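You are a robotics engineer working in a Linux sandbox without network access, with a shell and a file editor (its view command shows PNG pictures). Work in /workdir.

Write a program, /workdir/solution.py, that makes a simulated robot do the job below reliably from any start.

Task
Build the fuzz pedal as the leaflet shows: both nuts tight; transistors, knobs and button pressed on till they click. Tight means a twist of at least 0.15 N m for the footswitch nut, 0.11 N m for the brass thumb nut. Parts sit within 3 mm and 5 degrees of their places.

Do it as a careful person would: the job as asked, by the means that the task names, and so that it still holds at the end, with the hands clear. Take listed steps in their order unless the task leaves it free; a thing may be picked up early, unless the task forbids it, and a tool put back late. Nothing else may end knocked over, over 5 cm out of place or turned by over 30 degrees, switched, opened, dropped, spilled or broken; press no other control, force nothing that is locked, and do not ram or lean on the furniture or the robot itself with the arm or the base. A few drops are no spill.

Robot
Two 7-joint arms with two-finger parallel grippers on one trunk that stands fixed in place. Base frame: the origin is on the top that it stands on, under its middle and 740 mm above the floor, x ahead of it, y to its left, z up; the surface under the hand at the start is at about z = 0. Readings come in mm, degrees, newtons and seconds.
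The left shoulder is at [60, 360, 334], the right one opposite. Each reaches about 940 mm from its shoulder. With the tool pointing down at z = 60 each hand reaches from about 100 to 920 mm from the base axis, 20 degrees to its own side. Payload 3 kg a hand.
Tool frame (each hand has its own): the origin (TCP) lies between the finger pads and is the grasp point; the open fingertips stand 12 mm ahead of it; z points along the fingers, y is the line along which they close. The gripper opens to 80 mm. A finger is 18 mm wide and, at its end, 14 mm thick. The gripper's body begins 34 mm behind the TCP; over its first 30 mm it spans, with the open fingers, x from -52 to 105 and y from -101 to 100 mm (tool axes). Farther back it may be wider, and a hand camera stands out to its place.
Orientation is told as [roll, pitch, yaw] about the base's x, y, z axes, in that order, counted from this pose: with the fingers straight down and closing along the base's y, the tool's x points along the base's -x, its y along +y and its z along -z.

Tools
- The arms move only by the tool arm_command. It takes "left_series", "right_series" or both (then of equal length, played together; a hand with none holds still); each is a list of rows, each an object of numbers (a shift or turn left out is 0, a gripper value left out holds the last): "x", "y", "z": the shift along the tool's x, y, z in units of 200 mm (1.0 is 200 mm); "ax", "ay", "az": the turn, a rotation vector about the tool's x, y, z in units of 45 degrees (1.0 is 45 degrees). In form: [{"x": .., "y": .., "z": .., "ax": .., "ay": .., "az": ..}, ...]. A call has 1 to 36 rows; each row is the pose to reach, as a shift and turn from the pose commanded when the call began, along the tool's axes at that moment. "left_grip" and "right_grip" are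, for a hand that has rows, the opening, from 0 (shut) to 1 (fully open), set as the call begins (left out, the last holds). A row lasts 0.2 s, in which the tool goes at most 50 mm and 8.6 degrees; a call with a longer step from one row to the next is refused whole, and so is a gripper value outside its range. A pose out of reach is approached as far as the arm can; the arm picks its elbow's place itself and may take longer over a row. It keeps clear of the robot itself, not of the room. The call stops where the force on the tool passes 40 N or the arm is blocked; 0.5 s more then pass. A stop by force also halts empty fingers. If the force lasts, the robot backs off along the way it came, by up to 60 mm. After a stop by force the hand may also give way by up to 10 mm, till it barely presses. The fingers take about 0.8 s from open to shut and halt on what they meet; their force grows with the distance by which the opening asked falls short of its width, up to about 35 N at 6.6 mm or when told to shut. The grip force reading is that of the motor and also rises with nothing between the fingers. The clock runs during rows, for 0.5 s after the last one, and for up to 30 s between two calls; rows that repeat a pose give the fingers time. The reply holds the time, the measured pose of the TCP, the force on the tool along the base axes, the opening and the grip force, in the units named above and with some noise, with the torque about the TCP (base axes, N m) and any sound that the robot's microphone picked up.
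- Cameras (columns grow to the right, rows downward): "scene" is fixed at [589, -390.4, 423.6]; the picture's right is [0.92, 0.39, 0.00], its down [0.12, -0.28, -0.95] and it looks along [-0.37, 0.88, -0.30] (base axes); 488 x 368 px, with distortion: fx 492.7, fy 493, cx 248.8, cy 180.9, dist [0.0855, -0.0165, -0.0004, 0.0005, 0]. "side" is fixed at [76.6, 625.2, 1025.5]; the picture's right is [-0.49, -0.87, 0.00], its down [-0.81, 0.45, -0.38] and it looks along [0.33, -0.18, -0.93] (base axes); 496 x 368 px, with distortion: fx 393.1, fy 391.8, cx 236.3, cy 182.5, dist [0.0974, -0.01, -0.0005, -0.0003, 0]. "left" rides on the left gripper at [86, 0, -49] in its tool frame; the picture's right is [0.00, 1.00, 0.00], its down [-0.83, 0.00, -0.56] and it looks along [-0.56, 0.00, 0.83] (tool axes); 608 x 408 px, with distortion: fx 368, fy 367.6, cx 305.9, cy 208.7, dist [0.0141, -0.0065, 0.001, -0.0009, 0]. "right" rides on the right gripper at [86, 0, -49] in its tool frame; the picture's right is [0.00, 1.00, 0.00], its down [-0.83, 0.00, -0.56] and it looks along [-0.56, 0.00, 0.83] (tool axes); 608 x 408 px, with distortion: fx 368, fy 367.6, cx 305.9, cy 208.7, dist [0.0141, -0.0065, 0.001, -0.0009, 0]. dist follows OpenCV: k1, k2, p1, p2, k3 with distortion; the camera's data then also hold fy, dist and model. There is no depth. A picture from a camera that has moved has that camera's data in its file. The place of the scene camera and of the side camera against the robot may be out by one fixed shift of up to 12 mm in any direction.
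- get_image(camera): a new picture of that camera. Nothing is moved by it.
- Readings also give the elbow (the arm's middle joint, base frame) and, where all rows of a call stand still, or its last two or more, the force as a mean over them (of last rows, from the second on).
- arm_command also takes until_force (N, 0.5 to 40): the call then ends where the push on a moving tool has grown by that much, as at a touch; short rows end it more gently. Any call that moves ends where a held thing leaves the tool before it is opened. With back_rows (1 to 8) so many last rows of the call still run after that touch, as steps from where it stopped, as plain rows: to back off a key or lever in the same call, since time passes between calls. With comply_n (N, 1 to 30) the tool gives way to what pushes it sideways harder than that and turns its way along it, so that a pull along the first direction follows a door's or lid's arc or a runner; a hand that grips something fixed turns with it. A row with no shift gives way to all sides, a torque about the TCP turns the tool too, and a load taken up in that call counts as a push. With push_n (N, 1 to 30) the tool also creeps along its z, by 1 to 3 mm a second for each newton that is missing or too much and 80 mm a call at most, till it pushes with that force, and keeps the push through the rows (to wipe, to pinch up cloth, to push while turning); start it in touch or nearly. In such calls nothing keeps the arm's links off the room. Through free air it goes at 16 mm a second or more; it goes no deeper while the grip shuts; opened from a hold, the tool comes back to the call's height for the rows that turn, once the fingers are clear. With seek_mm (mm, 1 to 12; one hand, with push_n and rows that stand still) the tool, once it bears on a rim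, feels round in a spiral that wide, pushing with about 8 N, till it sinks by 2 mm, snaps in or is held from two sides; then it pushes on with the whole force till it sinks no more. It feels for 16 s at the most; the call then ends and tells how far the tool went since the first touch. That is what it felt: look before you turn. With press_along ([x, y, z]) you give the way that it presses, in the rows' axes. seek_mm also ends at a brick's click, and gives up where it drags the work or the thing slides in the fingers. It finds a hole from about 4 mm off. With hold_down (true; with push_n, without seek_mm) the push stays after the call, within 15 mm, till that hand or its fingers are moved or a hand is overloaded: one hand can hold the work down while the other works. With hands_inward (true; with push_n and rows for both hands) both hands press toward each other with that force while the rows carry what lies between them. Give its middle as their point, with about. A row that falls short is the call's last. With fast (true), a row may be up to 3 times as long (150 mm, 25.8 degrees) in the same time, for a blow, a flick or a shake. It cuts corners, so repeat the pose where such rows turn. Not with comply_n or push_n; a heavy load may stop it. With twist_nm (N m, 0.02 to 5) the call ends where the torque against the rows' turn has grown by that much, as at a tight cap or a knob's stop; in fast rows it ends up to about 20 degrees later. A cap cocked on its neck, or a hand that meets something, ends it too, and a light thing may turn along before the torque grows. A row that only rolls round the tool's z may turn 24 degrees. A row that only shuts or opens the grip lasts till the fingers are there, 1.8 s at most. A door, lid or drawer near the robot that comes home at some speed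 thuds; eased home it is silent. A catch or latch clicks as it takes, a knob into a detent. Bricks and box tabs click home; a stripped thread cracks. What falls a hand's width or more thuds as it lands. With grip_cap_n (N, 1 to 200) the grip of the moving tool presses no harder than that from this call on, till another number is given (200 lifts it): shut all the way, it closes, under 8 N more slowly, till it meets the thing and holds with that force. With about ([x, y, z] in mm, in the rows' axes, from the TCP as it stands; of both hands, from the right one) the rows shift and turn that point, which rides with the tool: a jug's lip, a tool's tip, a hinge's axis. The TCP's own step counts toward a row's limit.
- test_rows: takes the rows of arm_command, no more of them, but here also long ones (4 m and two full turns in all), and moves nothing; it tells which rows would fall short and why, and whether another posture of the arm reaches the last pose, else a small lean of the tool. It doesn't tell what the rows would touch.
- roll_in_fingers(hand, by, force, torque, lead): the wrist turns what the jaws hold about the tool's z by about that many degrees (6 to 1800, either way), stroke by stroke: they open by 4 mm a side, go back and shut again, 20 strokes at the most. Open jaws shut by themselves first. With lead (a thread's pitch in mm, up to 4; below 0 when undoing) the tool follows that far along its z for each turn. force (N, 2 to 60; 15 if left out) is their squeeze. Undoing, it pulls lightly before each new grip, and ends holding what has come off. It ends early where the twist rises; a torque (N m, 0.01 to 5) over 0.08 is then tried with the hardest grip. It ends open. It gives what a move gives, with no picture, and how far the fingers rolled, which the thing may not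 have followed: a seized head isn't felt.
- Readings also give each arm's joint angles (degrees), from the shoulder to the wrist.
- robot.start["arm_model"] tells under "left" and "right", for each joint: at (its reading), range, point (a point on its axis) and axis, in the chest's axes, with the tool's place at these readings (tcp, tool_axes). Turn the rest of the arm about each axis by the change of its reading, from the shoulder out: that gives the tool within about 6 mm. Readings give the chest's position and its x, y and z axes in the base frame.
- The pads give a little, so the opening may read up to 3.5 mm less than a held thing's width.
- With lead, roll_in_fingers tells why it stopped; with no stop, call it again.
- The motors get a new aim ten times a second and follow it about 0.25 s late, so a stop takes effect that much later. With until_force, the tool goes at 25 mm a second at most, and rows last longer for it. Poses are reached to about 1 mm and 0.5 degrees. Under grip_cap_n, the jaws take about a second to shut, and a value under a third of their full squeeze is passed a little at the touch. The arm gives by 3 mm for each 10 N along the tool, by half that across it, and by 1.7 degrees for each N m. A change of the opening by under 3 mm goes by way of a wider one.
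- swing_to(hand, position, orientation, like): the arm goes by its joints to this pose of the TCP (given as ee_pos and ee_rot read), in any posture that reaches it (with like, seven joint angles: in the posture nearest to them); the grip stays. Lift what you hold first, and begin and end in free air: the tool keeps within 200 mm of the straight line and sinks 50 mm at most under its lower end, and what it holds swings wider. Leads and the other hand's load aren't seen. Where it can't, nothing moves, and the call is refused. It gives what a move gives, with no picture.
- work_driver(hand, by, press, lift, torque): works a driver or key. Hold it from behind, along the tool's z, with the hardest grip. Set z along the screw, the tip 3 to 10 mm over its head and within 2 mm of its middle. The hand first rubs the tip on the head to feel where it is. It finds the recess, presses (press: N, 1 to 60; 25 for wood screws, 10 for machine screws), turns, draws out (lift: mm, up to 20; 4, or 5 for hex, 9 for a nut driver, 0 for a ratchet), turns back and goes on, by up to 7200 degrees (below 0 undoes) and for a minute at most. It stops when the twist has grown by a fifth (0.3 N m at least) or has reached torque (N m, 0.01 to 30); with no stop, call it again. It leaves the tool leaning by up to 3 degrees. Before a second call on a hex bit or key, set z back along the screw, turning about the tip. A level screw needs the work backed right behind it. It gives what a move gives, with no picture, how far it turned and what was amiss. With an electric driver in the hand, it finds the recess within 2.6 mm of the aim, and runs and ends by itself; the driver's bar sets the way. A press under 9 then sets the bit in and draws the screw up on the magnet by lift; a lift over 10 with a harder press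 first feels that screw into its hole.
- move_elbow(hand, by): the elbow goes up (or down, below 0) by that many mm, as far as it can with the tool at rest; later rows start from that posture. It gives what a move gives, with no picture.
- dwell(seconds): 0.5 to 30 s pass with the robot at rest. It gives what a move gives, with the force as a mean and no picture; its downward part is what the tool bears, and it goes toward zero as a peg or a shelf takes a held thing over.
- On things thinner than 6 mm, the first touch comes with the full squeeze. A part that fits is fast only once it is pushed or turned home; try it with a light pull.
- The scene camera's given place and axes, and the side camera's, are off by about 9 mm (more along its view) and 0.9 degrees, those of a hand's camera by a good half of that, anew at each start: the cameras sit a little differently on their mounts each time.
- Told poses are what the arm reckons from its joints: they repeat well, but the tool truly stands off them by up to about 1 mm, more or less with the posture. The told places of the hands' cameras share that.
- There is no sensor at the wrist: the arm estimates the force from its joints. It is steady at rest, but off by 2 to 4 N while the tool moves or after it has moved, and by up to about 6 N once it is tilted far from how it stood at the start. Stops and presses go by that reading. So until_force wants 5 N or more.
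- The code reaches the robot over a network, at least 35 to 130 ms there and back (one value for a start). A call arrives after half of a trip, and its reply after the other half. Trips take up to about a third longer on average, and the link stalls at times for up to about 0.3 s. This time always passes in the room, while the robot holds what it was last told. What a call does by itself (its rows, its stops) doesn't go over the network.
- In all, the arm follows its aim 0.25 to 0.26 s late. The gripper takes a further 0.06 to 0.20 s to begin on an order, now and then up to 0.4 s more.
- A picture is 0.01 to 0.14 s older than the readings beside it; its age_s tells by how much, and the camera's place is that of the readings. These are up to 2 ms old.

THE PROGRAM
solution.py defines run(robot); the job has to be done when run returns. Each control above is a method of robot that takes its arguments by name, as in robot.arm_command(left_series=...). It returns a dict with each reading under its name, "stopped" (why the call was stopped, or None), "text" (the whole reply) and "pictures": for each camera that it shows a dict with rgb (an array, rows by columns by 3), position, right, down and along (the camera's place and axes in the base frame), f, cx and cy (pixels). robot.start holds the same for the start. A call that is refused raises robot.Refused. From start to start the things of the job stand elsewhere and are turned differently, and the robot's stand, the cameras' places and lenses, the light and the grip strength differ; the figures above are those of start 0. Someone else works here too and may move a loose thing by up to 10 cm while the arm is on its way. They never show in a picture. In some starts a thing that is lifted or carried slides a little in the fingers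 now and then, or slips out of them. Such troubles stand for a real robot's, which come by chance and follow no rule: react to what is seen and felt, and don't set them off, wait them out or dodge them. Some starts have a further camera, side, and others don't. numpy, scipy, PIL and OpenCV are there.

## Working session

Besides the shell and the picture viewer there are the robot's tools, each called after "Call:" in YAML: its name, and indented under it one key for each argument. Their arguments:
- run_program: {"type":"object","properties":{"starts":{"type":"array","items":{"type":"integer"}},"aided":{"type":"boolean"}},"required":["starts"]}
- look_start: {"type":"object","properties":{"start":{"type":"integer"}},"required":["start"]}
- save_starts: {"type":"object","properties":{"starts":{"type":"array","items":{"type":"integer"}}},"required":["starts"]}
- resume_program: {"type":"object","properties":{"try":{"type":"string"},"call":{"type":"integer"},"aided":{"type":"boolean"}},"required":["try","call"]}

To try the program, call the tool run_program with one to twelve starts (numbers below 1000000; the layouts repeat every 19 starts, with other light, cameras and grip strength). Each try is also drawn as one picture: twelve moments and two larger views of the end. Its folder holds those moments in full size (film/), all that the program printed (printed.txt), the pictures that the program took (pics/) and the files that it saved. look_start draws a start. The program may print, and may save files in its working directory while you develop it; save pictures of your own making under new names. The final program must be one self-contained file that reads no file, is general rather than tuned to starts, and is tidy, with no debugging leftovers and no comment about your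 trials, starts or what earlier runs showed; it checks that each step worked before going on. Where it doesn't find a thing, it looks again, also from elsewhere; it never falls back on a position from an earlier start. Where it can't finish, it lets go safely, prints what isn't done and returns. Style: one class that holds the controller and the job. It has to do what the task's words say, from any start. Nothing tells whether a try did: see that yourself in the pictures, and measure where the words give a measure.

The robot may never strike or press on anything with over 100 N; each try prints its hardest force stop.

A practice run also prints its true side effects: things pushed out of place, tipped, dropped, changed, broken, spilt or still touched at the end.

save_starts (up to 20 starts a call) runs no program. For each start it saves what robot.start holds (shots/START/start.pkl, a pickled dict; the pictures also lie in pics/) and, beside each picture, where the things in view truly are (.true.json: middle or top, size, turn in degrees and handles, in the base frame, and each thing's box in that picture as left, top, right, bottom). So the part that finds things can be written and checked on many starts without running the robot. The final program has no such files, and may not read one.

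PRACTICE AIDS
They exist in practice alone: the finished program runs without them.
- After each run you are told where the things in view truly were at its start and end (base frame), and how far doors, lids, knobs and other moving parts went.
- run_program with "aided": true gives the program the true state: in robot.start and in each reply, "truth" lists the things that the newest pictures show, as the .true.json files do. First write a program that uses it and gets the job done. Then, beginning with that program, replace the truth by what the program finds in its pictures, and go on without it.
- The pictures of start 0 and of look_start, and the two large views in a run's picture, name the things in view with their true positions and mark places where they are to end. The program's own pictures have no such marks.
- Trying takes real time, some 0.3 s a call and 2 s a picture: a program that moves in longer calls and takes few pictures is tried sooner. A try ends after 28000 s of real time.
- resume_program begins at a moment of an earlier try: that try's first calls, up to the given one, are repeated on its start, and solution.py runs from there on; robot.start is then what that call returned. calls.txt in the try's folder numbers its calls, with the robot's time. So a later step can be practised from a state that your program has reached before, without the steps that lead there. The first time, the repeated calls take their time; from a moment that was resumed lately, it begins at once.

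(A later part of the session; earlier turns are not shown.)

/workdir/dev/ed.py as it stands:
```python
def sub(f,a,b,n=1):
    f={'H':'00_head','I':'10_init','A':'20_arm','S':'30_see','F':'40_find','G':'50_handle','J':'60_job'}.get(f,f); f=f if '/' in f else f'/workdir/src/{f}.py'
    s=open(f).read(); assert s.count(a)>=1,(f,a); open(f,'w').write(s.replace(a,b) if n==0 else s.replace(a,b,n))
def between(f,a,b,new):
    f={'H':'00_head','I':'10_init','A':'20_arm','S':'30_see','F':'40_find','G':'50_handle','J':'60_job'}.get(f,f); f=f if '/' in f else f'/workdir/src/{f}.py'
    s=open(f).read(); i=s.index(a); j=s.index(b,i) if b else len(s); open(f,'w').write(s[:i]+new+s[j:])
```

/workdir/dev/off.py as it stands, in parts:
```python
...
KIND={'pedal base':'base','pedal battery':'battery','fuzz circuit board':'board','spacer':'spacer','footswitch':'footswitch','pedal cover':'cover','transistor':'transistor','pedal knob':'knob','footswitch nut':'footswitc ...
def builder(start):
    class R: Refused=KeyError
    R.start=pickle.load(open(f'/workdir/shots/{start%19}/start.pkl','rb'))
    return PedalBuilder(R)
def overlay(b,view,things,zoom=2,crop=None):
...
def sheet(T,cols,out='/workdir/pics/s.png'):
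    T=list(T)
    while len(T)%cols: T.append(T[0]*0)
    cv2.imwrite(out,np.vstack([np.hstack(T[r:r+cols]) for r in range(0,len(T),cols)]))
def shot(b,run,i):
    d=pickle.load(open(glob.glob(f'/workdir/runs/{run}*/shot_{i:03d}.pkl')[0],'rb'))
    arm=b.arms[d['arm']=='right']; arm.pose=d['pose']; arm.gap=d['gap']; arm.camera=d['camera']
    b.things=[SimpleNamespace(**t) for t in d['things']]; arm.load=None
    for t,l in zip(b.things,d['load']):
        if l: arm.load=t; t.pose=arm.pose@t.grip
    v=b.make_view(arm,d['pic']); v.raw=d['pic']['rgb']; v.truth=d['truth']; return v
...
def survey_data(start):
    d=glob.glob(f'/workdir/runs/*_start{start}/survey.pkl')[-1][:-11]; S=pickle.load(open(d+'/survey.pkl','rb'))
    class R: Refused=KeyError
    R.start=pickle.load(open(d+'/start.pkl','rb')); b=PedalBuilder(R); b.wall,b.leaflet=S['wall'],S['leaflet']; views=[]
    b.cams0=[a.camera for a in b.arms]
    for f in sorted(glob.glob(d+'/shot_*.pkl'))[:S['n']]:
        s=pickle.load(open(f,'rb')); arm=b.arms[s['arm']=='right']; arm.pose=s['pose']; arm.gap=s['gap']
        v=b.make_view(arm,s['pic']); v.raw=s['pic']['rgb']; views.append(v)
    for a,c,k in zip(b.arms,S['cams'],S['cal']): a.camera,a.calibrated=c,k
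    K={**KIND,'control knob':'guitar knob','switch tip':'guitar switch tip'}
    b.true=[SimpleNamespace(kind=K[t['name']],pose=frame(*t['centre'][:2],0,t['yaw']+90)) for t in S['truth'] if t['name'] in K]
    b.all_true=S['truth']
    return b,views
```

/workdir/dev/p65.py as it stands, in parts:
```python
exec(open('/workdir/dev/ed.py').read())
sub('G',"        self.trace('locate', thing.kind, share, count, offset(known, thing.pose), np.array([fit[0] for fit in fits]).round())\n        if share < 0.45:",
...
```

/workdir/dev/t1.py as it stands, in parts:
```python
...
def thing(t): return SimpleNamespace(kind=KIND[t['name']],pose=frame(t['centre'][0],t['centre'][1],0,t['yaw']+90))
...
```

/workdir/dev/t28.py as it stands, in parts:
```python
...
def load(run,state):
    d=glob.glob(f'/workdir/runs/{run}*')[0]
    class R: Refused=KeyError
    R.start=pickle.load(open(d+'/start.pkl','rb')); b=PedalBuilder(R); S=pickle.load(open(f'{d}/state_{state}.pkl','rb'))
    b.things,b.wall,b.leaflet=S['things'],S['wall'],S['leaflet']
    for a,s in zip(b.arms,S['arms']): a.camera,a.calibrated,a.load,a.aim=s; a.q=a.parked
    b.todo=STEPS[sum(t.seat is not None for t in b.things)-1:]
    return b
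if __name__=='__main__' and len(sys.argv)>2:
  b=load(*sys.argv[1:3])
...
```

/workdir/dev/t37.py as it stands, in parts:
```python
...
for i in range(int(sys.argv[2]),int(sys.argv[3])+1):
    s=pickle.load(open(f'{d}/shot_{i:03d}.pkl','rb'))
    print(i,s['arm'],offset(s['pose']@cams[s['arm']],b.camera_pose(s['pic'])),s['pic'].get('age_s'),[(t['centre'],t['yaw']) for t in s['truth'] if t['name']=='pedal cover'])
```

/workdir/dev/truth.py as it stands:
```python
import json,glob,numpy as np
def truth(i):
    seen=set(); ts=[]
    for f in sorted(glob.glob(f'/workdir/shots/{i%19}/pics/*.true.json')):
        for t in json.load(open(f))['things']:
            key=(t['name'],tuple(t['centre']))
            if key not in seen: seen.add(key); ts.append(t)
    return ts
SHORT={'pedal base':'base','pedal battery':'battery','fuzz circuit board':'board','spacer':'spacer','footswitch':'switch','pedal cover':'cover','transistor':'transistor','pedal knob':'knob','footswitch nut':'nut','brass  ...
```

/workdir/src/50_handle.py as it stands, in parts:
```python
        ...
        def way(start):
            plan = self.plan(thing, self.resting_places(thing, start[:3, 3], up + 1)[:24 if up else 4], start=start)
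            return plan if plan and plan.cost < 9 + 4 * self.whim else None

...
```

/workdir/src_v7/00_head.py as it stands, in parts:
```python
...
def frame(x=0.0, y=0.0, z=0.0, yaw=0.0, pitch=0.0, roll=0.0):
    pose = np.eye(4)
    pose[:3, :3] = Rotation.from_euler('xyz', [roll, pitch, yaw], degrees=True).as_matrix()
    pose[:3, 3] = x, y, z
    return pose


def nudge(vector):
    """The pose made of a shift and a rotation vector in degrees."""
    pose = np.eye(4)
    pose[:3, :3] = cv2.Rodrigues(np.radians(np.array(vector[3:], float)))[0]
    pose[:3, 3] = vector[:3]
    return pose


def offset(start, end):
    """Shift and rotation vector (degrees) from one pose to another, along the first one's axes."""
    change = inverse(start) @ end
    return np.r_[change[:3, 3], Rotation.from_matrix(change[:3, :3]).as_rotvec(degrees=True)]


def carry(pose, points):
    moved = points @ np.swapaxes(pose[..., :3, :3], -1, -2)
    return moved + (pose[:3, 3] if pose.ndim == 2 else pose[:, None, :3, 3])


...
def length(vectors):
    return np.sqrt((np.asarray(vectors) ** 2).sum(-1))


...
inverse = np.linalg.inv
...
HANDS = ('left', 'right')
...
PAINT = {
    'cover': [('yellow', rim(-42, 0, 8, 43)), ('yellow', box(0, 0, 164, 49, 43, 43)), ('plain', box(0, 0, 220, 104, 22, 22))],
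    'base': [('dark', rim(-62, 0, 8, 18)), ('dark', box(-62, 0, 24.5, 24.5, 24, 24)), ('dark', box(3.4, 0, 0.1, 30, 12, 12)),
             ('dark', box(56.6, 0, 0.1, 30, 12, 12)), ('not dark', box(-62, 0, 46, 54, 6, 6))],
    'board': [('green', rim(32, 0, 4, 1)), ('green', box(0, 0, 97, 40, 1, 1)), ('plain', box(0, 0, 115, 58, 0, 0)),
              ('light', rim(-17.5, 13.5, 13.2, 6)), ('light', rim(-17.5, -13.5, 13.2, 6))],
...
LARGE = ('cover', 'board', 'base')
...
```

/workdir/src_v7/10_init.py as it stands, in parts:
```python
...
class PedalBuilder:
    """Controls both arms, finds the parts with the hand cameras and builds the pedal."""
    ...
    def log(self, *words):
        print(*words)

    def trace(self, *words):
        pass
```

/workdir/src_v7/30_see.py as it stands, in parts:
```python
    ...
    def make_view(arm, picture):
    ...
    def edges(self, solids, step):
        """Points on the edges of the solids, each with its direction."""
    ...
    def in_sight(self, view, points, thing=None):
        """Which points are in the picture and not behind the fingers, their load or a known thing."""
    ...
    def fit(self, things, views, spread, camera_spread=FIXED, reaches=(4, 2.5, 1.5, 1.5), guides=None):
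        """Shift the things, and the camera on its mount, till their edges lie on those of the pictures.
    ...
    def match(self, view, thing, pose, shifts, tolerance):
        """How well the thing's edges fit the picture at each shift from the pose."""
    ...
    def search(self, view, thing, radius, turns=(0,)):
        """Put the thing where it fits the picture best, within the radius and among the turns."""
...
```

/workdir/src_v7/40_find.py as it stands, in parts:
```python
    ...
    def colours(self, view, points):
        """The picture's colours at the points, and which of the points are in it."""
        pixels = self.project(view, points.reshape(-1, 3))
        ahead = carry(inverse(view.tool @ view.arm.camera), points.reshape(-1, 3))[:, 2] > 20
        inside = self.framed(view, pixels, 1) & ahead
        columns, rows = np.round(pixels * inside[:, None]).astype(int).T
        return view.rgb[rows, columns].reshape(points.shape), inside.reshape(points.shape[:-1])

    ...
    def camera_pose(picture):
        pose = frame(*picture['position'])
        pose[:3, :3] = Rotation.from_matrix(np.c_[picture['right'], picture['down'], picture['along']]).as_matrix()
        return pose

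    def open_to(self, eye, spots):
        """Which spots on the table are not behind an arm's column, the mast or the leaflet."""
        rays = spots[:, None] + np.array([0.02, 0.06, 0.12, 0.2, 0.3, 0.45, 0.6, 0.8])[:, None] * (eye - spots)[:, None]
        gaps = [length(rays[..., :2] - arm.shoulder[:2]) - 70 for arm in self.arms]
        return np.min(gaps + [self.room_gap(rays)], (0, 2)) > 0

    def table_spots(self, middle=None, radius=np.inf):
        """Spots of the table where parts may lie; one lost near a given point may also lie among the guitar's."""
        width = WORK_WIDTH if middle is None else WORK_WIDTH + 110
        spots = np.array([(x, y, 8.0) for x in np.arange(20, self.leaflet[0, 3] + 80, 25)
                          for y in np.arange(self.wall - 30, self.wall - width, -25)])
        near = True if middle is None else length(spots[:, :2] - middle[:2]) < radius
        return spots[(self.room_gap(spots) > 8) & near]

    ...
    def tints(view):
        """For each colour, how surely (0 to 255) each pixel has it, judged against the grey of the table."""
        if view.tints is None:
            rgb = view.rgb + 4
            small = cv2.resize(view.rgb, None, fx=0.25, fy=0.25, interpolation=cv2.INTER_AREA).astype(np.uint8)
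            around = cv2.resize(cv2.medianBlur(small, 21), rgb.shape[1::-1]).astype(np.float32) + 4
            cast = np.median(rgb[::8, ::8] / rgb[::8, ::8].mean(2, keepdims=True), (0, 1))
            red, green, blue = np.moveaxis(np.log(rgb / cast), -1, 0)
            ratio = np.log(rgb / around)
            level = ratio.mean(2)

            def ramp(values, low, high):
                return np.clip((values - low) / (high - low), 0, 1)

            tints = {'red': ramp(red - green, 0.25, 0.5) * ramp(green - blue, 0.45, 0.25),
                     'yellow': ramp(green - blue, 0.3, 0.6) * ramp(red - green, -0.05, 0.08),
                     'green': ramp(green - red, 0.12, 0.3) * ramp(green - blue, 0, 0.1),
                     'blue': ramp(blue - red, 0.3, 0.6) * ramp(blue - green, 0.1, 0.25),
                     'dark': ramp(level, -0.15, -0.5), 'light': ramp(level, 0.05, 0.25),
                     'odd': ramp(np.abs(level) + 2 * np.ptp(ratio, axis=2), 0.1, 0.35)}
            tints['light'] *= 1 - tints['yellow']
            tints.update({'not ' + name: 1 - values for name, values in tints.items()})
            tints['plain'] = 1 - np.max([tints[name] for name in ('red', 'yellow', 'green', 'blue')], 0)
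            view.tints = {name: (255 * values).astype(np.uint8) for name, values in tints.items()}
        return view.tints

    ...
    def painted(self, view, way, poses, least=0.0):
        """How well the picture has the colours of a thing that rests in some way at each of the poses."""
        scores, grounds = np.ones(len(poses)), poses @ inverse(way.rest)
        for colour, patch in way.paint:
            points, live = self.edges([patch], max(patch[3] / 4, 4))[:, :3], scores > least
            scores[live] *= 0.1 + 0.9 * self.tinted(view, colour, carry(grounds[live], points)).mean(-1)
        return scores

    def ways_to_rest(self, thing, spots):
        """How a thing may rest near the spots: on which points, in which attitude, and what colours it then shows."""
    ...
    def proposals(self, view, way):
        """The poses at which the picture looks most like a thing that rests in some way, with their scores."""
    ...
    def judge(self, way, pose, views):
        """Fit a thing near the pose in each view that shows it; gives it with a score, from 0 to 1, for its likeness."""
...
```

```bash
cd /workdir && sed -n 180,214p src/20_arm.py; cat > dev/t38.py <<'E'
exec(open('/workdir/dev/off.py').read())
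for run in sys.argv[1:]:
  d=glob.glob(f'/workdir/runs/{run}*')[0]
  S=[pickle.load(open(f,'rb')) for f in sorted(glob.glob(d+'/shot_*.pkl'))[:100]]
  for h in HANDS:
    A=[];y=[];A2=[];y2=[]
    for s in S:
        if s['arm']!=h: continue
        c=PedalBuilder.camera_pose(s['pic']); R=s['pose'][:3,:3]
        A.append(np.c_[np.eye(3),R]); y.append(c[:3,3]-s['pose'][:3,3])
        nom=np.eye(4); nom[:3,:3]=Rotation.from_matrix(np.c_[[0,1,0],[-.83,0,-.56],[-.56,0,.83]]).as_matrix()
        y2.append(Rotation.from_matrix(c[:3,:3]@(R@nom[:3,:3]).T).as_rotvec(degrees=True)); A2.append(np.c_[np.eye(3),R])
    if len(A)<6: continue
    for A_,y_ in((A,y),(A2,y2)):
        A_=np.vstack(A_); y_=np.concatenate(y_); x=np.linalg.lstsq(A_,y_,rcond=None)[0]
        print(run,h,len(A),x,'rms',(y_-A_@x).reshape(-1,3).std(0))
E
python3 dev/t38.py 063_start164 063_start152 063_start168
```

```text
    @staticmethod
    def idle(arm):
        return np.abs(arm.q - arm.parked).max() < 0.3

    # ---------------------------------------------------------------- moving

    @staticmethod
    def note(reply, arm):
        roll, pitch, yaw = reply[arm.name + '_ee_rot']
        arm.pose = frame(*reply[arm.name + '_ee_pos'], yaw, pitch, roll) @ DOWN
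        arm.q = np.radians(np.array(reply[arm.name + '_joint angles']) * arm.sign + arm.zero)
        arm.gap = reply[arm.name + '_finger_gap']
        arm.force = np.array(reply[arm.name + '_force'])
        arm.twist = reply[arm.name + '_wrist_torque'][2]

    def call(self, control, **arguments):
        reply = getattr(self.robot, control)(**arguments)
        for arm in self.arms:
            self.note(reply, arm)
        return reply

    def foresee(self, arm, changes):
        """A setback if the arm, which picks its own posture on a straight move, would then touch something."""
        postures = [arm.q]
        for change in changes:
            postures.append(self.follow(arm, postures[-1], arm.aim @ nudge(change))[0][0])
        gaps = self.arm_gap(arm, postures, self.other(arm).q)
        if gaps.min() < min(-10, gaps[0] - 3):
            self.trace('foreseen', gaps, np.degrees(arm.q).round())
            arm.refused.append(arm.q)
            raise RuntimeError('the arm has no room for a move')

    def send(self, arm, changes, opening=None, **options):
        """Play rows of shifts and turns; the reply tells whether they were stopped."""
063_start164 left 29 [ -0.67  -0.83   0.83  85.97   0.05 -49.  ] rms [0.16 0.16 0.16]
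063_start164 left 29 [-0.04  0.07 -0.07  0.01 -0.21 -0.05] rms [0.04 0.04 0.05]
063_start164 right 71 [  0.65  -0.28   1.96  85.97  -0.01 -48.87] rms [0.21 0.22 0.2 ]
063_start164 right 71 [-0.03  0.09  0.02 -0.   -0.22  0.03] rms [0.04 0.05 0.04]
063_start152 left 95 [  0.58  -1.1    1.05  86.     0.02 -48.91] rms [0.18 0.17 0.19]
063_start152 left 95 [-0.01 -0.02 -0.06  0.01 -0.22 -0.  ] rms [0.04 0.04 0.04]
063_start168 left 32 [  0.42  -1.06   1.18  86.    -0.01 -48.72] rms [0.21 0.27 0.27]
063_start168 left 32 [ 0.03 -0.09  0.04 -0.02 -0.2   0.02] rms [0.07 0.04 0.07]
063_start168 right 68 [  0.52   0.44   1.99  85.98  -0.01 -49.  ] rms [0.23 0.29 0.27]
063_start168 right 68 [-0.   -0.08  0.03  0.01 -0.22  0.  ] rms [0.06 0.04 0.04]
```

```bash
cd /workdir && cat > dev/t39.py <<'E'
exec(open('/workdir/dev/off.py').read())
import re
def cal_sets(d):
    last=-1
    for l in open(d+'/trace.txt'):
        m=re.match(r'\[\S+ #\d+ p(\d+)\] calibrated (\w+) (\w+) (\d+) (\S+)',l)
        if m: yield int(m[1]),m[2],m[3],int(m[4]),float(m[5])
for d in sorted(sum([glob.glob(f'/workdir/runs/{r}*') for r in sys.argv[2:]],[])):
  run=d.split('/')[-1]
  for end,hand,kind,n,sh in cal_sets(d):
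    b=builder(int(d.split('start')[1])); views=[shot(b,run,i) for i in range(end-n+1,end+1)]; arm=views[-1].arm
    views=[v for v in views if v.arm is arm]; thing=[t for t in b.things if t.kind==kind][0]
    cam0=arm.camera; known=thing.pose; guides=[]; vs=[]
    for view in views:
        b.search(view,thing,28,(-4,0,4))
        share,count=b.fit([thing],[view],(8,8,8,.7,.7,3),reaches=(10,6,4,2.5,1.5))
        if share>.65 and count>80: vs.append(view); guides.append(inverse(view.tool@arm.camera)@thing.pose)
        thing.pose=known
    out=[]
    for zs in (1,0):
        arm.camera=cam0; thing.pose=known
        b.fit([thing],vs,(20,20,zs,0,0,5),(5,5,5,1,1,1),(80,20,6),guides)
        share,_=b.fit([thing],vs,(2,2,zs,0,0,1),(2,2,2,.5,.5,.5))
        res=np.array([offset(thing.pose,v.tool@arm.camera@g) for v,g in zip(vs,guides)])
        out.append(f'z {thing.pose[2,3]:.1f} sh {share:.2f} cam {offset(cam0,arm.camera)[:3].round(1)} rms {np.sqrt((res[:,:3]**2).mean(0)).round(1)}')
        if sys.argv[1]=='v': print(res)
    print(run,hand,kind,len(vs),*out,sep=' | ',flush=True)
E
python3 dev/t39.py v 063_start164; python3 dev/t39.py - 063
```

```text
[[ 0.12  0.13 -0.33 -0.25 -0.19 -0.09]
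 [ 0.02 -0.07 -0.13 -0.32 -0.07 -0.01]
 [ 0.04 -0.21  0.04 -0.04 -0.43  0.06]
 [ 0.61 -0.05 -3.9   0.   -0.19  0.14]
 [-0.61 -0.38 -0.85  0.01  0.3  -0.11]
 [ 0.    0.21 -0.12  0.4  -0.1  -0.  ]]
[[ 0.11  0.13 -0.33 -0.25 -0.19 -0.09]
 [ 0.   -0.06 -0.13 -0.32 -0.07 -0.01]
 [ 0.06 -0.2   0.03 -0.05 -0.44  0.06]
 [ 0.62 -0.06 -3.91 -0.   -0.19  0.14]
 [-0.6  -0.37 -0.85  0.01  0.31 -0.11]
 [-0.    0.22 -0.12  0.4  -0.1   0.  ]]
063_start164 | right | base | 6 | z -0.1 sh 0.81 cam [ 3.7 -0.8 13.5] rms [0.4 0.2 1.6] | z -0.0 sh 0.81 cam [ 3.7 -0.8 13.4] rms [0.4 0.2 1.6]
[[ 2.82 -1.8   0.23 -0.19 -0.13 -0.05]
 [ 1.95  0.01 -0.7   0.06 -0.16 -0.04]
 [-0.13 -0.08 -0.1  -0.02  0.25 -0.1 ]
 [-0.    1.17 -1.12  0.29 -0.32 -0.22]
 [-0.13 -0.31 -1.07  0.07  0.05  0.15]
 [-0.02  0.81 -0.76  0.31  0.16  0.02]
 [-0.13 -0.09 -0.32  0.07  0.03 -0.02]
 [-0.42  0.36 -0.7  -0.1   0.09 -0.04]]
[[ 0.37 -0.81  1.12 -0.18  0.03  0.04]
 [ 0.01 -2.09  0.06 -0.08 -0.1   0.05]
 [-0.14 -0.03 -0.14  0.06  0.12 -0.02]
 [-0.19  1.01 -0.99  0.23 -0.17 -0.13]
 [-0.72 -0.31 -1.02  0.15  0.18  0.24]
 [-0.29  0.32 -0.58  0.15  0.16  0.1 ]
 [ 1.79  0.08  0.25  0.13 -0.11  0.06]
 [ 1.91  0.61 -0.04 -0.04 -0.05  0.04]]
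063_start164 | left | cover | 8 | z 4.8 sh 0.66 cam [0.7 6.  5.7] rms [1.2 0.8 0.7] | z 0.0 sh 0.56 cam [0.9 3.7 9.6] rms [1.  0.9 0.7]
063_start152 | left | cover | 4 | z 0.3 sh 0.91 cam [ 0.3  4.4 -7.3] rms [0.3 0.2 0.3] | z 0.0 sh 0.89 cam [-0.1  4.4 -7.1] rms [0.4 0.2 0.3]
063_start158 | left | base | 8 | z 0.3 sh 0.81 cam [-1.  -5.2  7.4] rms [0.1 0.2 0.3] | z 0.0 sh 0.80 cam [-0.9 -5.   7.7] rms [0.1 0.3 0.2]
063_start158 | right | base | 6 | z -0.2 sh 0.70 cam [  0.8  -1.4 -10.6] rms [0.4 0.3 0.8] | z -0.2 sh 0.70 cam [  0.8  -1.5 -10.6] rms [0.4 0.3 0.8]
063_start161 | right | cover | 5 | z -0.3 sh 0.95 cam [-2.5 -0.3  9.1] rms [0.1 0.2 0.3] | z -0.0 sh 0.95 cam [-2.5 -0.1  8.9] rms [0.1 0.2 0.3]
063_start161 | left | board | 8 | z 0.1 sh 0.77 cam [ 1.8 -1.6  5.8] rms [0.2 0.4 0.6] | z 0.0 sh 0.77 cam [ 1.8 -1.6  5.9] rms [0.2 0.4 0.6]
063_start162 | left | cover | 8 | z 0.6 sh 0.87 cam [-0.8  4.1 -1.4] rms [0.2 0.4 0.3] | z 0.0 sh 0.85 cam [-0.5  3.5 -0.8] rms [0.3 0.5 0.3]
063_start162 | right | cover | 7 | z -0.3 sh 0.96 cam [-4.8 -2.9  2. ] rms [0.2 0.2 0.2] | z -0.0 sh 0.96 cam [-4.7 -2.9  1.7] rms [0.2 0.2 0.3]
063_start163 | left | base | 5 | z 1.1 sh 0.73 cam [-2.7 -2.5 10. ] rms [0.1 0.6 0.4] | z 0.0 sh 0.74 cam [-3.1 -2.9 10.9] rms [0.2 0.7 0.4]
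063_start163 | right | base | 8 | z 0.4 sh 0.81 cam [-1.   2.2  2. ] rms [0.3 0.2 0.5] | z 0.0 sh 0.81 cam [-1.   2.   2.4] rms [0.3 0.2 0.5]
063_start164 | right | base | 6 | z -0.1 sh 0.81 cam [ 3.7 -0.8 13.5] rms [0.4 0.2 1.6] | z -0.0 sh 0.81 cam [ 3.7 -0.8 13.4] rms [0.4 0.2 1.6]
063_start164 | left | cover | 8 | z 4.8 sh 0.66 cam [0.7 6.  5.7] rms [1.2 0.8 0.7] | z 0.0 sh 0.56 cam [0.9 3.7 9.6] rms [1.  0.9 0.7]
063_start165 | right | base | 8 | z 0.1 sh 0.81 cam [ 1.7 -1.1  5.1] rms [0.2 0.2 0.9] | z 0.0 sh 0.81 cam [ 1.7 -1.1  5.2] rms [0.2 0.2 0.9]
063_start165 | left | board | 8 | z -0.0 sh 0.77 cam [-1.7 -1.  -5.5] rms [0.2 0.1 0.5] | z -0.0 sh 0.77 cam [-1.7 -0.9 -5.5] rms [0.2 0.1 0.5]
063_start166 | right | base | 8 | z 0.7 sh 0.80 cam [ 2.6 -0.7 -4.4] rms [0.3 0.2 0.4] | z 0.0 sh 0.79 cam [ 2.6 -0.9 -4. ] rms [0.3 0.3 0.4]
063_start166 | left | base | 8 | z -0.3 sh 0.76 cam [1.3 3.  5.2] rms [0.3 0.2 1.5] | z -0.0 sh 0.76 cam [1.4 3.1 5. ] rms [0.2 0.2 1.6]
063_start167 | left | base | 8 | z 0.2 sh 0.80 cam [-3.8  5.  -4.8] rms [0.2 0.3 0.3] | z 0.0 sh 0.80 cam [-3.9  4.9 -4.7] rms [0.2 0.3 0.3]
063_start167 | right | cover | 5 | z 0.3 sh 0.95 cam [ -5.4  -4.1 -11.7] rms [0.1 0.2 0.3] | z 0.0 sh 0.95 cam [ -5.4  -4.3 -11.4] rms [0.2 0.2 0.3]
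063_start168 | right | board | 8 | z 0.2 sh 0.82 cam [-1.9 -2.4 -0.8] rms [0.3 0.2 0.6] | z 0.0 sh 0.82 cam [-2.  -2.5 -0.6] rms [0.3 0.2 0.6]
063_start168 | left | board | 8 | z 0.6 sh 0.77 cam [ 5.  -1.6  6.1] rms [0.7 0.4 1.2] | z 0.0 sh 0.77 cam [ 4.8 -2.   6.5] rms [0.7 0.5 1.1]
063_start169 | right | base | 7 | z 0.4 sh 0.82 cam [ 1.8 -4.2  4.7] rms [0.2 0.2 1.1] | z 0.0 sh 0.81 cam [ 1.6 -4.4  5.1] rms [0.2 0.2 1.1]
063_start170 | left | cover | 5 | z -0.1 sh 0.97 cam [-0.2  5.7  3.5] rms [0.1 0.1 0.2] | z -0.0 sh 0.97 cam [-0.3  5.7  3.4] rms [0.1 0.1 0.2]
```

```bash
cd /workdir && head -30 runs/063_start169/trace.txt | cut -c1-200; head -40 runs/063_start166/trace.txt | cut -c1-200; python3 - <<'E'
import pickle
for r in ('169','166'):
  T={}
  for i in range(0,14):
    d=pickle.load(open(f'/workdir/runs/063_start{r}/shot_{i:03d}.pkl','rb'))
    for t in d['truth']: T[t['name'],tuple(t['centre'])]=t['yaw']
  print(r,[(k[0],k[1][:2],v) for k,v in T.items() if 'pedal' in k[0] or 'board' in k[0]])
E
```

```text
[10s #7 p1] room 654.00 [476. 272.  -1.] 0.83
[23s #14 p4] swing ended elsewhere left [  81.  -58.  -59. -160.  -55.  103.  -71.] [  78.  -55.  -57. -160.  -52.  106.  -73.]
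[27s #17 p5] swing ended elsewhere left [  11.  -64.  -60. -160.  -57.   80.  -51.] [   9.  -60.  -58. -161.  -55.   83.  -53.]
[40s #24 p8] swing ended elsewhere left [  91.  -74.  -72. -165.  -45.  113.   69.] [  89.  -69.  -70. -166.  -40.  117.   65.]
[65s #39 p15] survey 14 ['l', 'l', 'l', 'l', 'l', 'l', 'l', 'l', 'l', 'l', 'l', 'l', 'r', 'r'] [ 12  12  38 116 151 131  13  17]
[65s #39 p15] found board 0.42 [149.04 554.66   0.  ] -143.99 1
[65s #39 p15] found base 0.41 [292.54 238.75   0.  ] 9.47 1
[93s #53 p22] calibrated right base 7 0.82 [ 1.76 -4.15  4.71 -0.26 -0.06 -0.16]
[93s #53 p22] room 492.00 [398. -86.  -3.] 0.16
[93s #53 p22] found battery 0.65 [111.24 216.35   0.  ] 168.58 1
[93s #53 p22] found transistor 0.70 [157.63 294.39   0.  ] -0.00 1
[93s #53 p22] found transistor 0.60 [156.3  116.45   0.  ] -0.00 1
[93s #53 p22] found thumb nut 0.55 [377.25 436.49   0.  ] -0.00 1
[93s #53 p22] found spacer 0.52 [418.17 243.99   0.  ] 0.00 1
[93s #53 p22] found button 0.47 [441.94 436.52   0.  ] -0.00 1
[93s #53 p22] found spacer 0.46 [317.38  70.26   0.  ] 0.00 1
[93s #53 p22] found guitar switch tip 0.46 [390.96 -39.55   0.  ] -0.02 1
[93s #53 p22] found knob 0.42 [253.28 469.3    0.  ] -0.03 1
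[93s #53 p22] found guitar knob 0.42 [250.49 -34.63   0.  ] 0.11 1
[93s #53 p22] ==== STEP battery
[120s #64 p27] swing ended elsewhere right [ 138.   -5.  -67. -134.    7.  109.   69.] [ 134.   -4.  -62. -134.    8.  108.   68.]
[128s #69 p29] swing ended elsewhere right [  83.  -13.  -19. -146.  -15.  108.   29.] [  79.  -13.  -14. -146.  -15.  108.   28.]
[143s #78 p32] swing ended elsewhere right [ 88.  29. -29. -96.  25. 122. 139.] [ 85.  28. -25. -96.  23. 122. 140.]
[148s #81 p34] survey 12 ['r', 'r', 'r', 'r', 'r', 'r', 'r', 'r', 'r', 'r', 'r', 'r'] [  0   6  58  90 108  66  30  31  49]
[148s #81 p34] found cover 0.84 [291.51 356.49   0.  ] 4.74 1
[148s #81 p34] found base 0.71 [289.18 241.89   0.  ] 8.67 1
[148s #81 p34] found footswitch 0.59 [410.26 361.97   0.  ] 37.77 1
[148s #81 p34] found guitar knob 0.78 [185.69 -34.84   0.  ] 0.17 1
[148s #81 p34] found footswitch nut 0.73 [161.62 410.6    0.  ] 0.00 1
[148s #81 p34] found guitar knob 0.68 [316.74 -34.99   0.  ] -0.00 1
[11s #9 p1] room 555.00 [532. 173.   0.] 1.12
[46s #33 p11] swing ended elsewhere right [  83.   -3.  -37. -142.  -45.  151.  -51.] [  77.   -3.  -31. -142.  -45.  151.  -52.]
[64s #44 p15] swing ended elsewhere right [  41.   -3.   -5. -102.   -2.   94.   37.] [  37.   -3.   -1. -102.   -2.   94.   37.]
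[66s #46 p16] survey 15 ['l', 'l', 'l', 'l', 'l', 'l', 'l', 'r', 'r', 'r', 'r', 'r', 'l', 'l', 'r'] [  6  11  46 136  97  88  62  62  39  16   1]
[66s #46 p16] found cover 0.75 [338.02 365.51   0.  ] 64.89 1
[66s #46 p16] found base 0.70 [364.35 171.36   0.  ] 8.59 1
[66s #46 p16] found board 0.41 [170.63  60.48   0.  ] -58.89 1
[97s #62 p24] calibrated right base 8 0.80 [ 2.64 -0.67 -4.42 -0.29  0.05  0.51]
[114s #71 p27] swing ended elsewhere left [ -32.   -6.  -14. -157.   50.  150.   19.] [ -28.   -6.  -18. -157.   49.  151.   20.]
[116s #73 p28] swing ended elsewhere left [ -35.   -6.   12. -159.    3.  153.   74.] [ -32.   -6.    8. -159.    2.  153.   75.]
[127s #80 p32] calibrated left base 8 0.76 [1.34 2.98 5.16 0.76 0.14 0.65]
[127s #80 p32] room 549.00 [526. 171.   0.] 3.34
[127s #80 p32] found cover 0.78 [335.61 367.39   0.  ] 64.22 1
[127s #80 p32] found base 0.72 [361.38 170.48   0.  ] 8.10 1
[127s #80 p32] found battery 0.84 [346.74  40.1    0.  ] -178.11 1
[127s #80 p32] found footswitch 0.58 [469.61 -93.56   0.  ] 95.85 1
[127s #80 p32] found transistor 0.91 [186.42 200.9    0.  ] 0.00 1
[127s #80 p32] found spacer 0.89 [141.65 212.42   0.  ] 0.00 1
[127s #80 p32] found spacer 0.85 [305.64  91.66   0.  ] -0.00 1
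[127s #80 p32] found transistor 0.85 [257.05 241.27   0.  ] 0.00 1
[127s #80 p32] found thumb nut 0.75 [566.52 449.27   0.  ] -0.00 1
[127s #80 p32] found button 0.74 [496.78 228.55   0.  ] -0.01 1
[127s #80 p32] found knob 0.72 [193.49 445.76   0.  ] -0.08 1
[127s #80 p32] found footswitch nut 0.69 [457.84 383.73   0.  ] -0.00 1
[127s #80 p32] found knob 0.67 [177.73  81.09   0.  ] -0.13 1
[127s #80 p32] found guitar knob 0.64 [ 301.16 -134.51    0.  ] 0.01 1
[127s #80 p32] found guitar knob 0.61 [ 236.25 -135.4     0.  ] 0.01 1
[127s #80 p32] found guitar knob 0.57 [ 366.12 -134.75    0.  ] 0.07 1
[127s #80 p32] found guitar switch tip 0.49 [ 435.59 -135.49    0.  ] 0.01 1
[127s #80 p32] ==== STEP battery
[153s #83 p33] swing ended elsewhere left [ -54.   -8.   38. -139.   -3.  108.  -61.] [ -50.   -8.   34. -139.   -3.  107.  -60.]
[166s #93 p38] swing ended elsewhere left [ -61.   -6.   11. -138.   -7.  128.  -91.] [ -52.   -5.    2. -138.   -8.  127.  -90.]
[172s #97 p40] swing ended elsewhere left [  12.  -64.  -60. -160.  -56.   79.  -51.] [   9.  -60.  -58. -160.  -54.   82.  -53.]
[179s #101 p42] swing ended elsewhere left [   6.  -67.  -65. -162.  -34.   99.   29.] [   4.  -63.  -63. -162.  -31.  101.   26.]
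[179s #102 p43] survey 11 ['l', 'l', 'l', 'l', 'l', 'l', 'l', 'l', 'l', 'l', 'l'] [  6  11 108 161 161  83  13]
[182s #103 p43] swing ended elsewhere left [   6.  -69.  -61. -162.  -49.   98.   19.] [   3.  -66.  -59. -163.  -46.  101.   16.]
[183s #105 p44] swing ended elsewhere left [  14.  -63.  -66. -158.  -34.   96.   19.] [  12.  -59.  -64. -159.  -31.   99.   16.]
[198s #120 p52] swing refused it found no way there; nothing moved left [43.3, -40.0, -38.2, -161.7, -22.8, 99.3, -33.0] [-22.9, -45.6, -60.6, -156.4, -37.6, 123.6, 68.9]
[200s #121 p52] swing refused it found no way there; nothing moved left [8.1, -41.6, -47.5, -159.3, -28.5, 112.3, 16.7] [-22.9, -45.6, -60.6, -156.4, -37.6, 123.6, 68.9]
[202s #122 p52] swing refused it found no way there; nothing moved left [-5.2, -45.3, -56.1, -157.5, -35.0, 116.6, 44.9] [-22.9, -45.6, -60.6, -156.4, -37.6, 123.6, 68.9]
169 [('pedal base', (289.0, 242.0), -81.0), ('pedal battery', (111.0, 216.0), 78.0), ('fuzz circuit board', (148.0, 551.0), 126.0), ('pedal cover', (291.0, 356.0), -85.0), ('pedal knob', (266.0, 539.0), -6.0), ('pedal knob', (255.0, 465.0), -123.0), ('pedal leaflet', (570.0, 270.0), -90.0)]
166 [('pedal base', (361.0, 171.0), -82.0), ('pedal battery', (347.0, 40.0), 92.0), ('fuzz circuit board', (174.0, 58.0), -149.0), ('pedal cover', (335.0, 368.0), -26.0), ('pedal knob', (491.0, 442.0), -93.0), ('pedal knob', (194.0, 446.0), -67.0), ('pedal leaflet', (620.0, 170.0), -90.0)]
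```

```bash
cd /workdir && cat > dev/t40.py <<'E'
exec(open('/workdir/dev/off.py').read())
import re
K={**KIND,'control knob':'guitar knob','switch tip':'guitar switch tip'}
def first_survey(run):
    d=glob.glob(f'/workdir/runs/{run}*')[0]
    class R: Refused=KeyError
    R.start=pickle.load(open(d+'/start.pkl','rb')); b=PedalBuilder(R); L=open(d+'/trace.txt').read()
    n=int(re.search(r'p(\d+)\] survey',L)[1]); rooms=re.findall(r'p(\d+)\] room (\S+) \[(.*?)\]',L)
    m=int(rooms[0][0]); b.wall=float(rooms[0][1]); x,y,a=map(float,rooms[0][2].split()); b.leaflet=frame(x-3,y,0,a)
    views=[]; T={}
    for i in range(n+1):
        s=pickle.load(open(f'{d}/shot_{i:03d}.pkl','rb')); arm=b.arms[s['arm']=='right']; arm.pose=s['pose']; arm.gap=s['gap']
        v=b.make_view(arm,s['pic']); v.raw=s['pic']['rgb']; v.n=i; views.append(v)
        for t in s['truth'] or []: T.setdefault((t['name'],tuple(t['centre'])),t)
    b.cams0=[a.camera for a in b.arms]; b.cams1={}
    for m_ in re.finditer(r'calibrated (\w+) .*\[(.*)\]',L):
        k=m_[1]=='right'; b.cams1.setdefault(k,b.cams0[k]@nudge(np.array(m_[2].split(),float)))
    b.true=[SimpleNamespace(kind=K[t['name']],pose=frame(*t['centre'][:2],0,t['yaw']+90)) for t in T.values() if t['name'] in K]
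    return b,views[:m+1],views[m+1:]
def calibrated(b,on=True):
    for k,a in enumerate(b.arms): a.camera,a.calibrated=(b.cams1[k],True) if on and k in b.cams1 else (b.cams0[k],False)
if __name__=='__main__' and len(sys.argv)>3:
    b,room,views=first_survey(sys.argv[1]); kind=sys.argv[2]; calibrated(b,sys.argv[3]=='1'); T=[]
    t=[t for t in b.true if t.kind==kind][0]; way=b.ways_to_rest([x for x in b.things if x.kind==kind][0],b.table_spots())[0]
    for v in views:
        th=b.judge(way,t.pose,[v])
        if th.score==0: continue
        paints=[round(float(b.painted(v,SimpleNamespace(rest=way.rest,paint=[p]),th.pose[None])[0]),2) for p in way.paint]
        print(v.n,v.arm.name,round(th.score*1.3,2),paints,offset(t.pose,th.pose),'prop',[(round(s,2),p[:2,3].round()) for s,p in b.proposals(v,way)][:2])
        im=overlay(b,v,[th],2,(420,420)); cv2.putText(im,str(v.n),(3,14),0,0.5,(0,255,255)); T.append(im)
    print(b.judge(way,t.pose,views).score); sheet(T,4)
E
python3 dev/t40.py 063_start166 board 1
```

```text
3 left 0.08 [0.1, 0.14, 1.0, 1.0, 1.0] [ 0.09 -0.18  0.    0.   -0.   -0.55] prop []
4 left 0.12 [0.1, 0.29, 0.97, 1.0, 1.0] [-0.36 -0.14  0.    0.    0.   -0.17] prop []
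6 left 0.08 [0.1, 0.14, 1.0, 1.0, 1.0] [-0.24  0.09  0.    0.    0.   -0.37] prop []
8 left 0.1 [0.1, 0.19, 0.9, 1.0, 1.0] [-0.36  0.06  0.    0.   -0.   -0.86] prop []
9 right 0.11 [0.1, 0.22, 0.97, 1.0, 1.0] [-0.18  0.16  0.    0.    0.   -0.4 ] prop []
11 right 0.15 [0.14, 0.23, 1.0, 1.0, 0.99] [-0.16  0.52  0.    0.   -0.    0.1 ] prop []
13 right 0.7 [1.0, 0.74, 0.97, 1.0, 1.0] [-0.35  0.38  0.    0.    0.   -0.32] prop [(np.float64(0.38), array([176.,  59.]))]
16 right 0.11 [0.1, 0.16, 1.0, 1.0, 1.0] [-0.36 -0.09  0.   -0.   -0.    0.31] prop []
0.3990404051694819
```

View /workdir/pics/s.png

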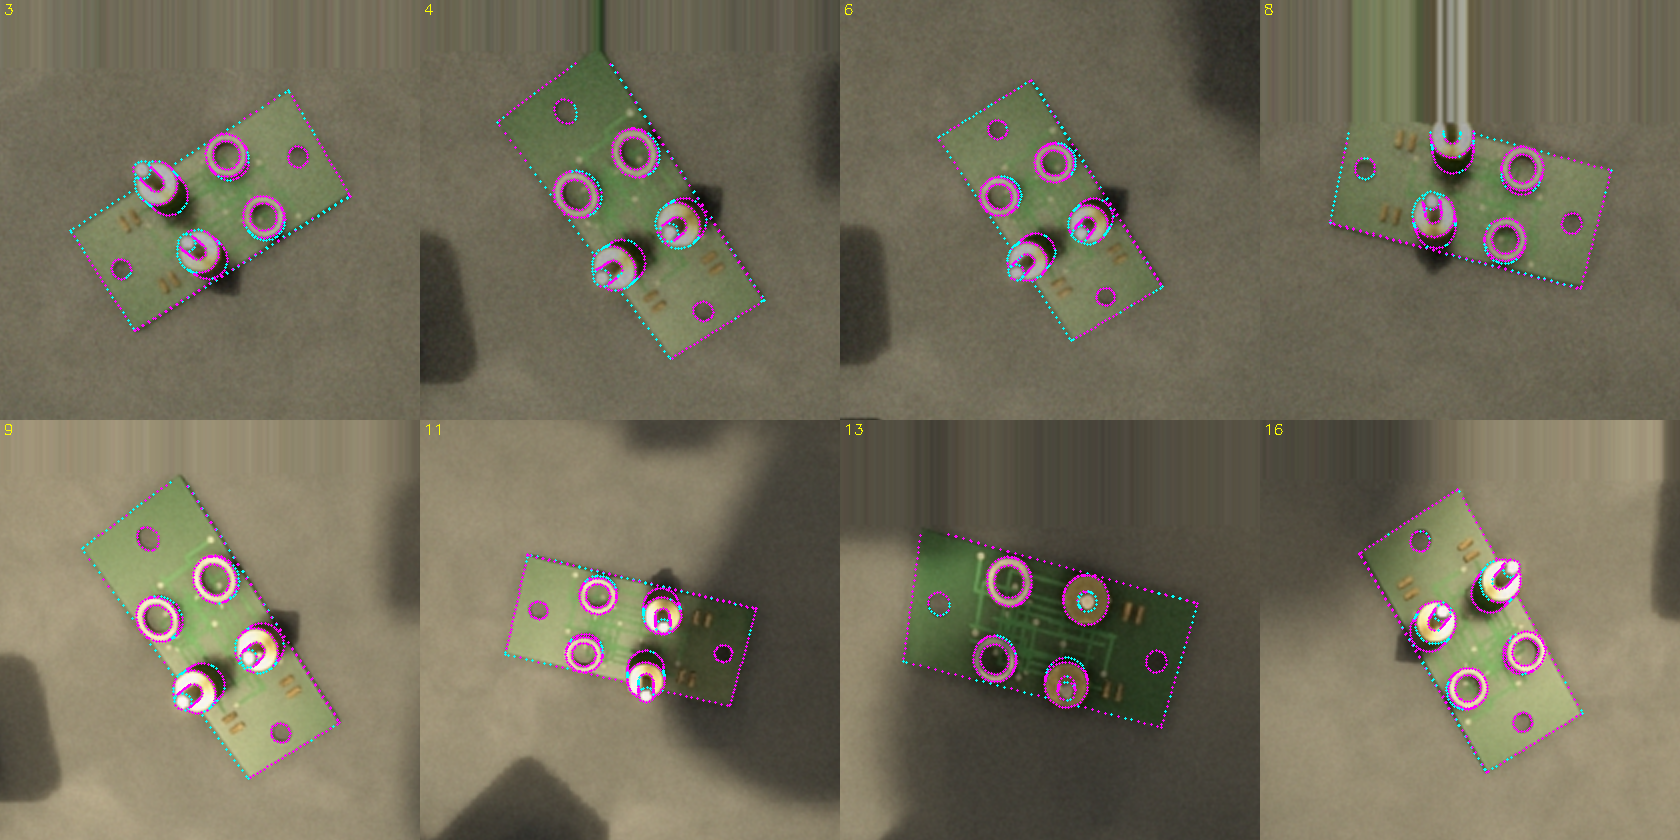

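```bash
cd /workdir && cat > dev/t41.py <<'E'
__name__='x'; exec(open('/workdir/dev/t40.py').read())
for run in sorted(glob.glob('/workdir/runs/063*')):
    b,room,views=first_survey(run.split('/')[-1]); calibrated(b); out={}
    spots=b.table_spots()*(1,1,0); far=np.min([length(spots-t.pose[:3,3])-(100 if t.kind in LARGE else 40) for t in b.true],0)>0; spots=spots[far&(spots[:,1]>b.wall-600)]
    for v in views:
        rgb=v.rgb+4; cast=np.median(rgb[::8,::8]/rgb[::8,::8].mean(2,keepdims=True),(0,1)); eye=(v.tool@v.arm.camera)[:3,3]
        for name,P in [(t.kind,carry(t.pose,b.edges([PAINT[t.kind][1][1]],4)[:,:3])) for t in b.true if t.kind in('board','battery')]+[('table',spots)]:
            c,ok=b.colours(v,P); ok&=b.in_sight(v,P+(0,0,3))&b.open_to(eye,P+(0,0,8))
            if ok.sum()<20: continue
            r,g,bl=np.log((c[ok]+4)/cast).T
            out.setdefault(name,[]).append(np.percentile(np.minimum(g-r,2*(g-bl)),98) if name=='table' else (np.median(g-r),np.median(g-bl)))
    print(run[-3:],'table98',np.max(out['table']).round(2),*[f'{k} g-r {np.sort(np.array(out[k])[:,0])[:4]} g-b {np.min(np.array(out[k])[:,1]):.2f}' for k in('board','battery') if k in out])
E
python3 dev/t41.py
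```

```text
152 table98 0.07 board g-r [0.09 0.13 0.13 0.37] g-b 0.18 battery g-r [0.43 0.71 0.72 0.73] g-b 0.31
158 table98 0.01 board g-r [0.22 0.24 0.25 0.49] g-b 0.26 battery g-r [0.38 0.8  0.82 0.88] g-b 0.33
161 table98 0.03 board g-r [0.15 0.48 0.53 0.57] g-b 0.19 battery g-r [0.69 0.71 0.73 0.82] g-b 0.34
162 table98 0.02 board g-r [0.08 0.52 0.63 0.71] g-b 0.13 battery g-r [0.47 0.75 0.8  0.84] g-b 0.31
163 table98 0.01 board g-r [0.21 0.39 0.62 0.66] g-b 0.23 battery g-r [0.82 0.89 0.91] g-b 0.41
164 table98 0.01 board g-r [0.1  0.26 0.27] g-b 0.14 battery g-r [0.53 0.81 0.84 0.86] g-b 0.42
165 table98 0.01 board g-r [0.31 0.36 0.42 0.55] g-b 0.28 battery g-r [0.06 0.64 0.77 0.82] g-b -0.10
166 table98 0.04 board g-r [0.11 0.12 0.12 0.12] g-b 0.13 battery g-r [0.46 0.71 0.77 0.79] g-b 0.30
167 table98 0.01 board g-r [0.25 0.38 0.4  0.54] g-b 0.30 battery g-r [0.6  0.87 0.96 0.97] g-b 0.43
168 table98 0.01 board g-r [0.4  0.63 0.66 0.67] g-b 0.37 battery g-r [0.6  0.64 0.71 0.75] g-b 0.37
169 table98 0.02 board g-r [0.14 0.27 0.57] g-b 0.23 battery g-r [0.75 0.77 0.87] g-b 0.45
170 table98 0.02 board g-r [0.23 0.29 0.6 ] g-b 0.22 battery g-r [0.28 0.52 0.76 0.84] g-b 0.27
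```

```bash
cd /workdir && python3 - <<'E'
exec(open('dev/ed.py').read())
sub('F',"ramp(green - red, 0.12, 0.3)","ramp(green - red, 0.035, 0.11)")
E
python3 dev/t40.py 063_start166 board 1 | tail -9 | cut -c1-150; python3 dev/t40.py 063_start169 cover 0
```

```text
3 left 0.58 [0.91, 0.73, 1.0, 1.0, 1.0] [ 0.09 -0.18  0.    0.   -0.   -0.55] prop [(np.float64(0.23), array([176.,  59.]))]
4 left 0.52 [0.8, 0.73, 0.97, 1.0, 1.0] [-0.36 -0.14  0.    0.    0.   -0.17] prop [(np.float64(0.25), array([176.,  59.]))]
6 left 0.54 [0.79, 0.76, 1.0, 1.0, 1.0] [-0.24  0.09  0.    0.    0.   -0.37] prop [(np.float64(0.26), array([176.,  59.]))]
8 left 0.62 [0.96, 0.74, 0.9, 1.0, 1.0] [-0.36  0.06  0.    0.   -0.   -0.86] prop [(np.float64(0.3), array([176.,  59.]))]
9 right 0.55 [0.76, 0.7, 0.97, 1.0, 1.0] [-0.18  0.16  0.    0.    0.   -0.4 ] prop [(np.float64(0.21), array([176.,  59.]))]
11 right 0.7 [1.0, 0.76, 1.0, 1.0, 0.99] [-0.16  0.52  0.    0.   -0.    0.1 ] prop [(np.float64(0.3), array([176.,  59.]))]
13 right 0.75 [1.0, 0.83, 0.97, 1.0, 1.0] [-0.35  0.38  0.    0.    0.   -0.32] prop [(np.float64(0.42), array([176.,  59.])), (np.float64(0.2), array
16 right 0.69 [0.96, 0.73, 1.0, 1.0, 1.0] [-0.36 -0.09  0.   -0.   -0.    0.31] prop [(np.float64(0.22), array([169.,  60.]))]
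0.6029369740308036
2 left 0.53 [1.0, 1.0, 1.0, 1.0] [-0.33  1.32  0.   -0.   -0.   -0.18] prop [(np.float64(1.0), array([291., 357.])), (np.float64(0.81), array([307., 358.]))]
3 left 0.36 [0.55, 0.8, 0.82, 0.55] [ 1.93 -4.39  0.    0.    0.   -0.  ] prop [(np.float64(0.54), array([320., 358.])), (np.float64(0.51), array([268., 349.]))]
6 left 0.24 [0.55, 0.69, 0.69, 0.55] [ 8.08  4.31  0.   -0.    0.   -2.48] prop [(np.float64(0.38), array([269., 333.])), (np.float64(0.36), array([269., 316.]))]
7 left 0.69 [1.0, 0.84, 0.86, 0.42] [ 3.73 -1.84  0.    0.   -0.    0.07] prop [(np.float64(0.72), array([287., 357.])), (np.float64(0.64), array([324., 362.]))]
13 left 0.27 [1.0, 1.0, 1.0, 0.49] [10.06 -3.03  0.    0.   -0.   -0.08] prop [(np.float64(1.0), array([295., 357.])), (np.float64(0.81), array([311., 353.]))]
14 right 0.42 [0.78, 0.69, 0.69, 0.66] [ 4.87  0.18  0.   -0.    0.   -0.56] prop [(np.float64(0.47), array([294., 336.])), (np.float64(0.42), array([238., 324.]))]
0.47392716784421385
```

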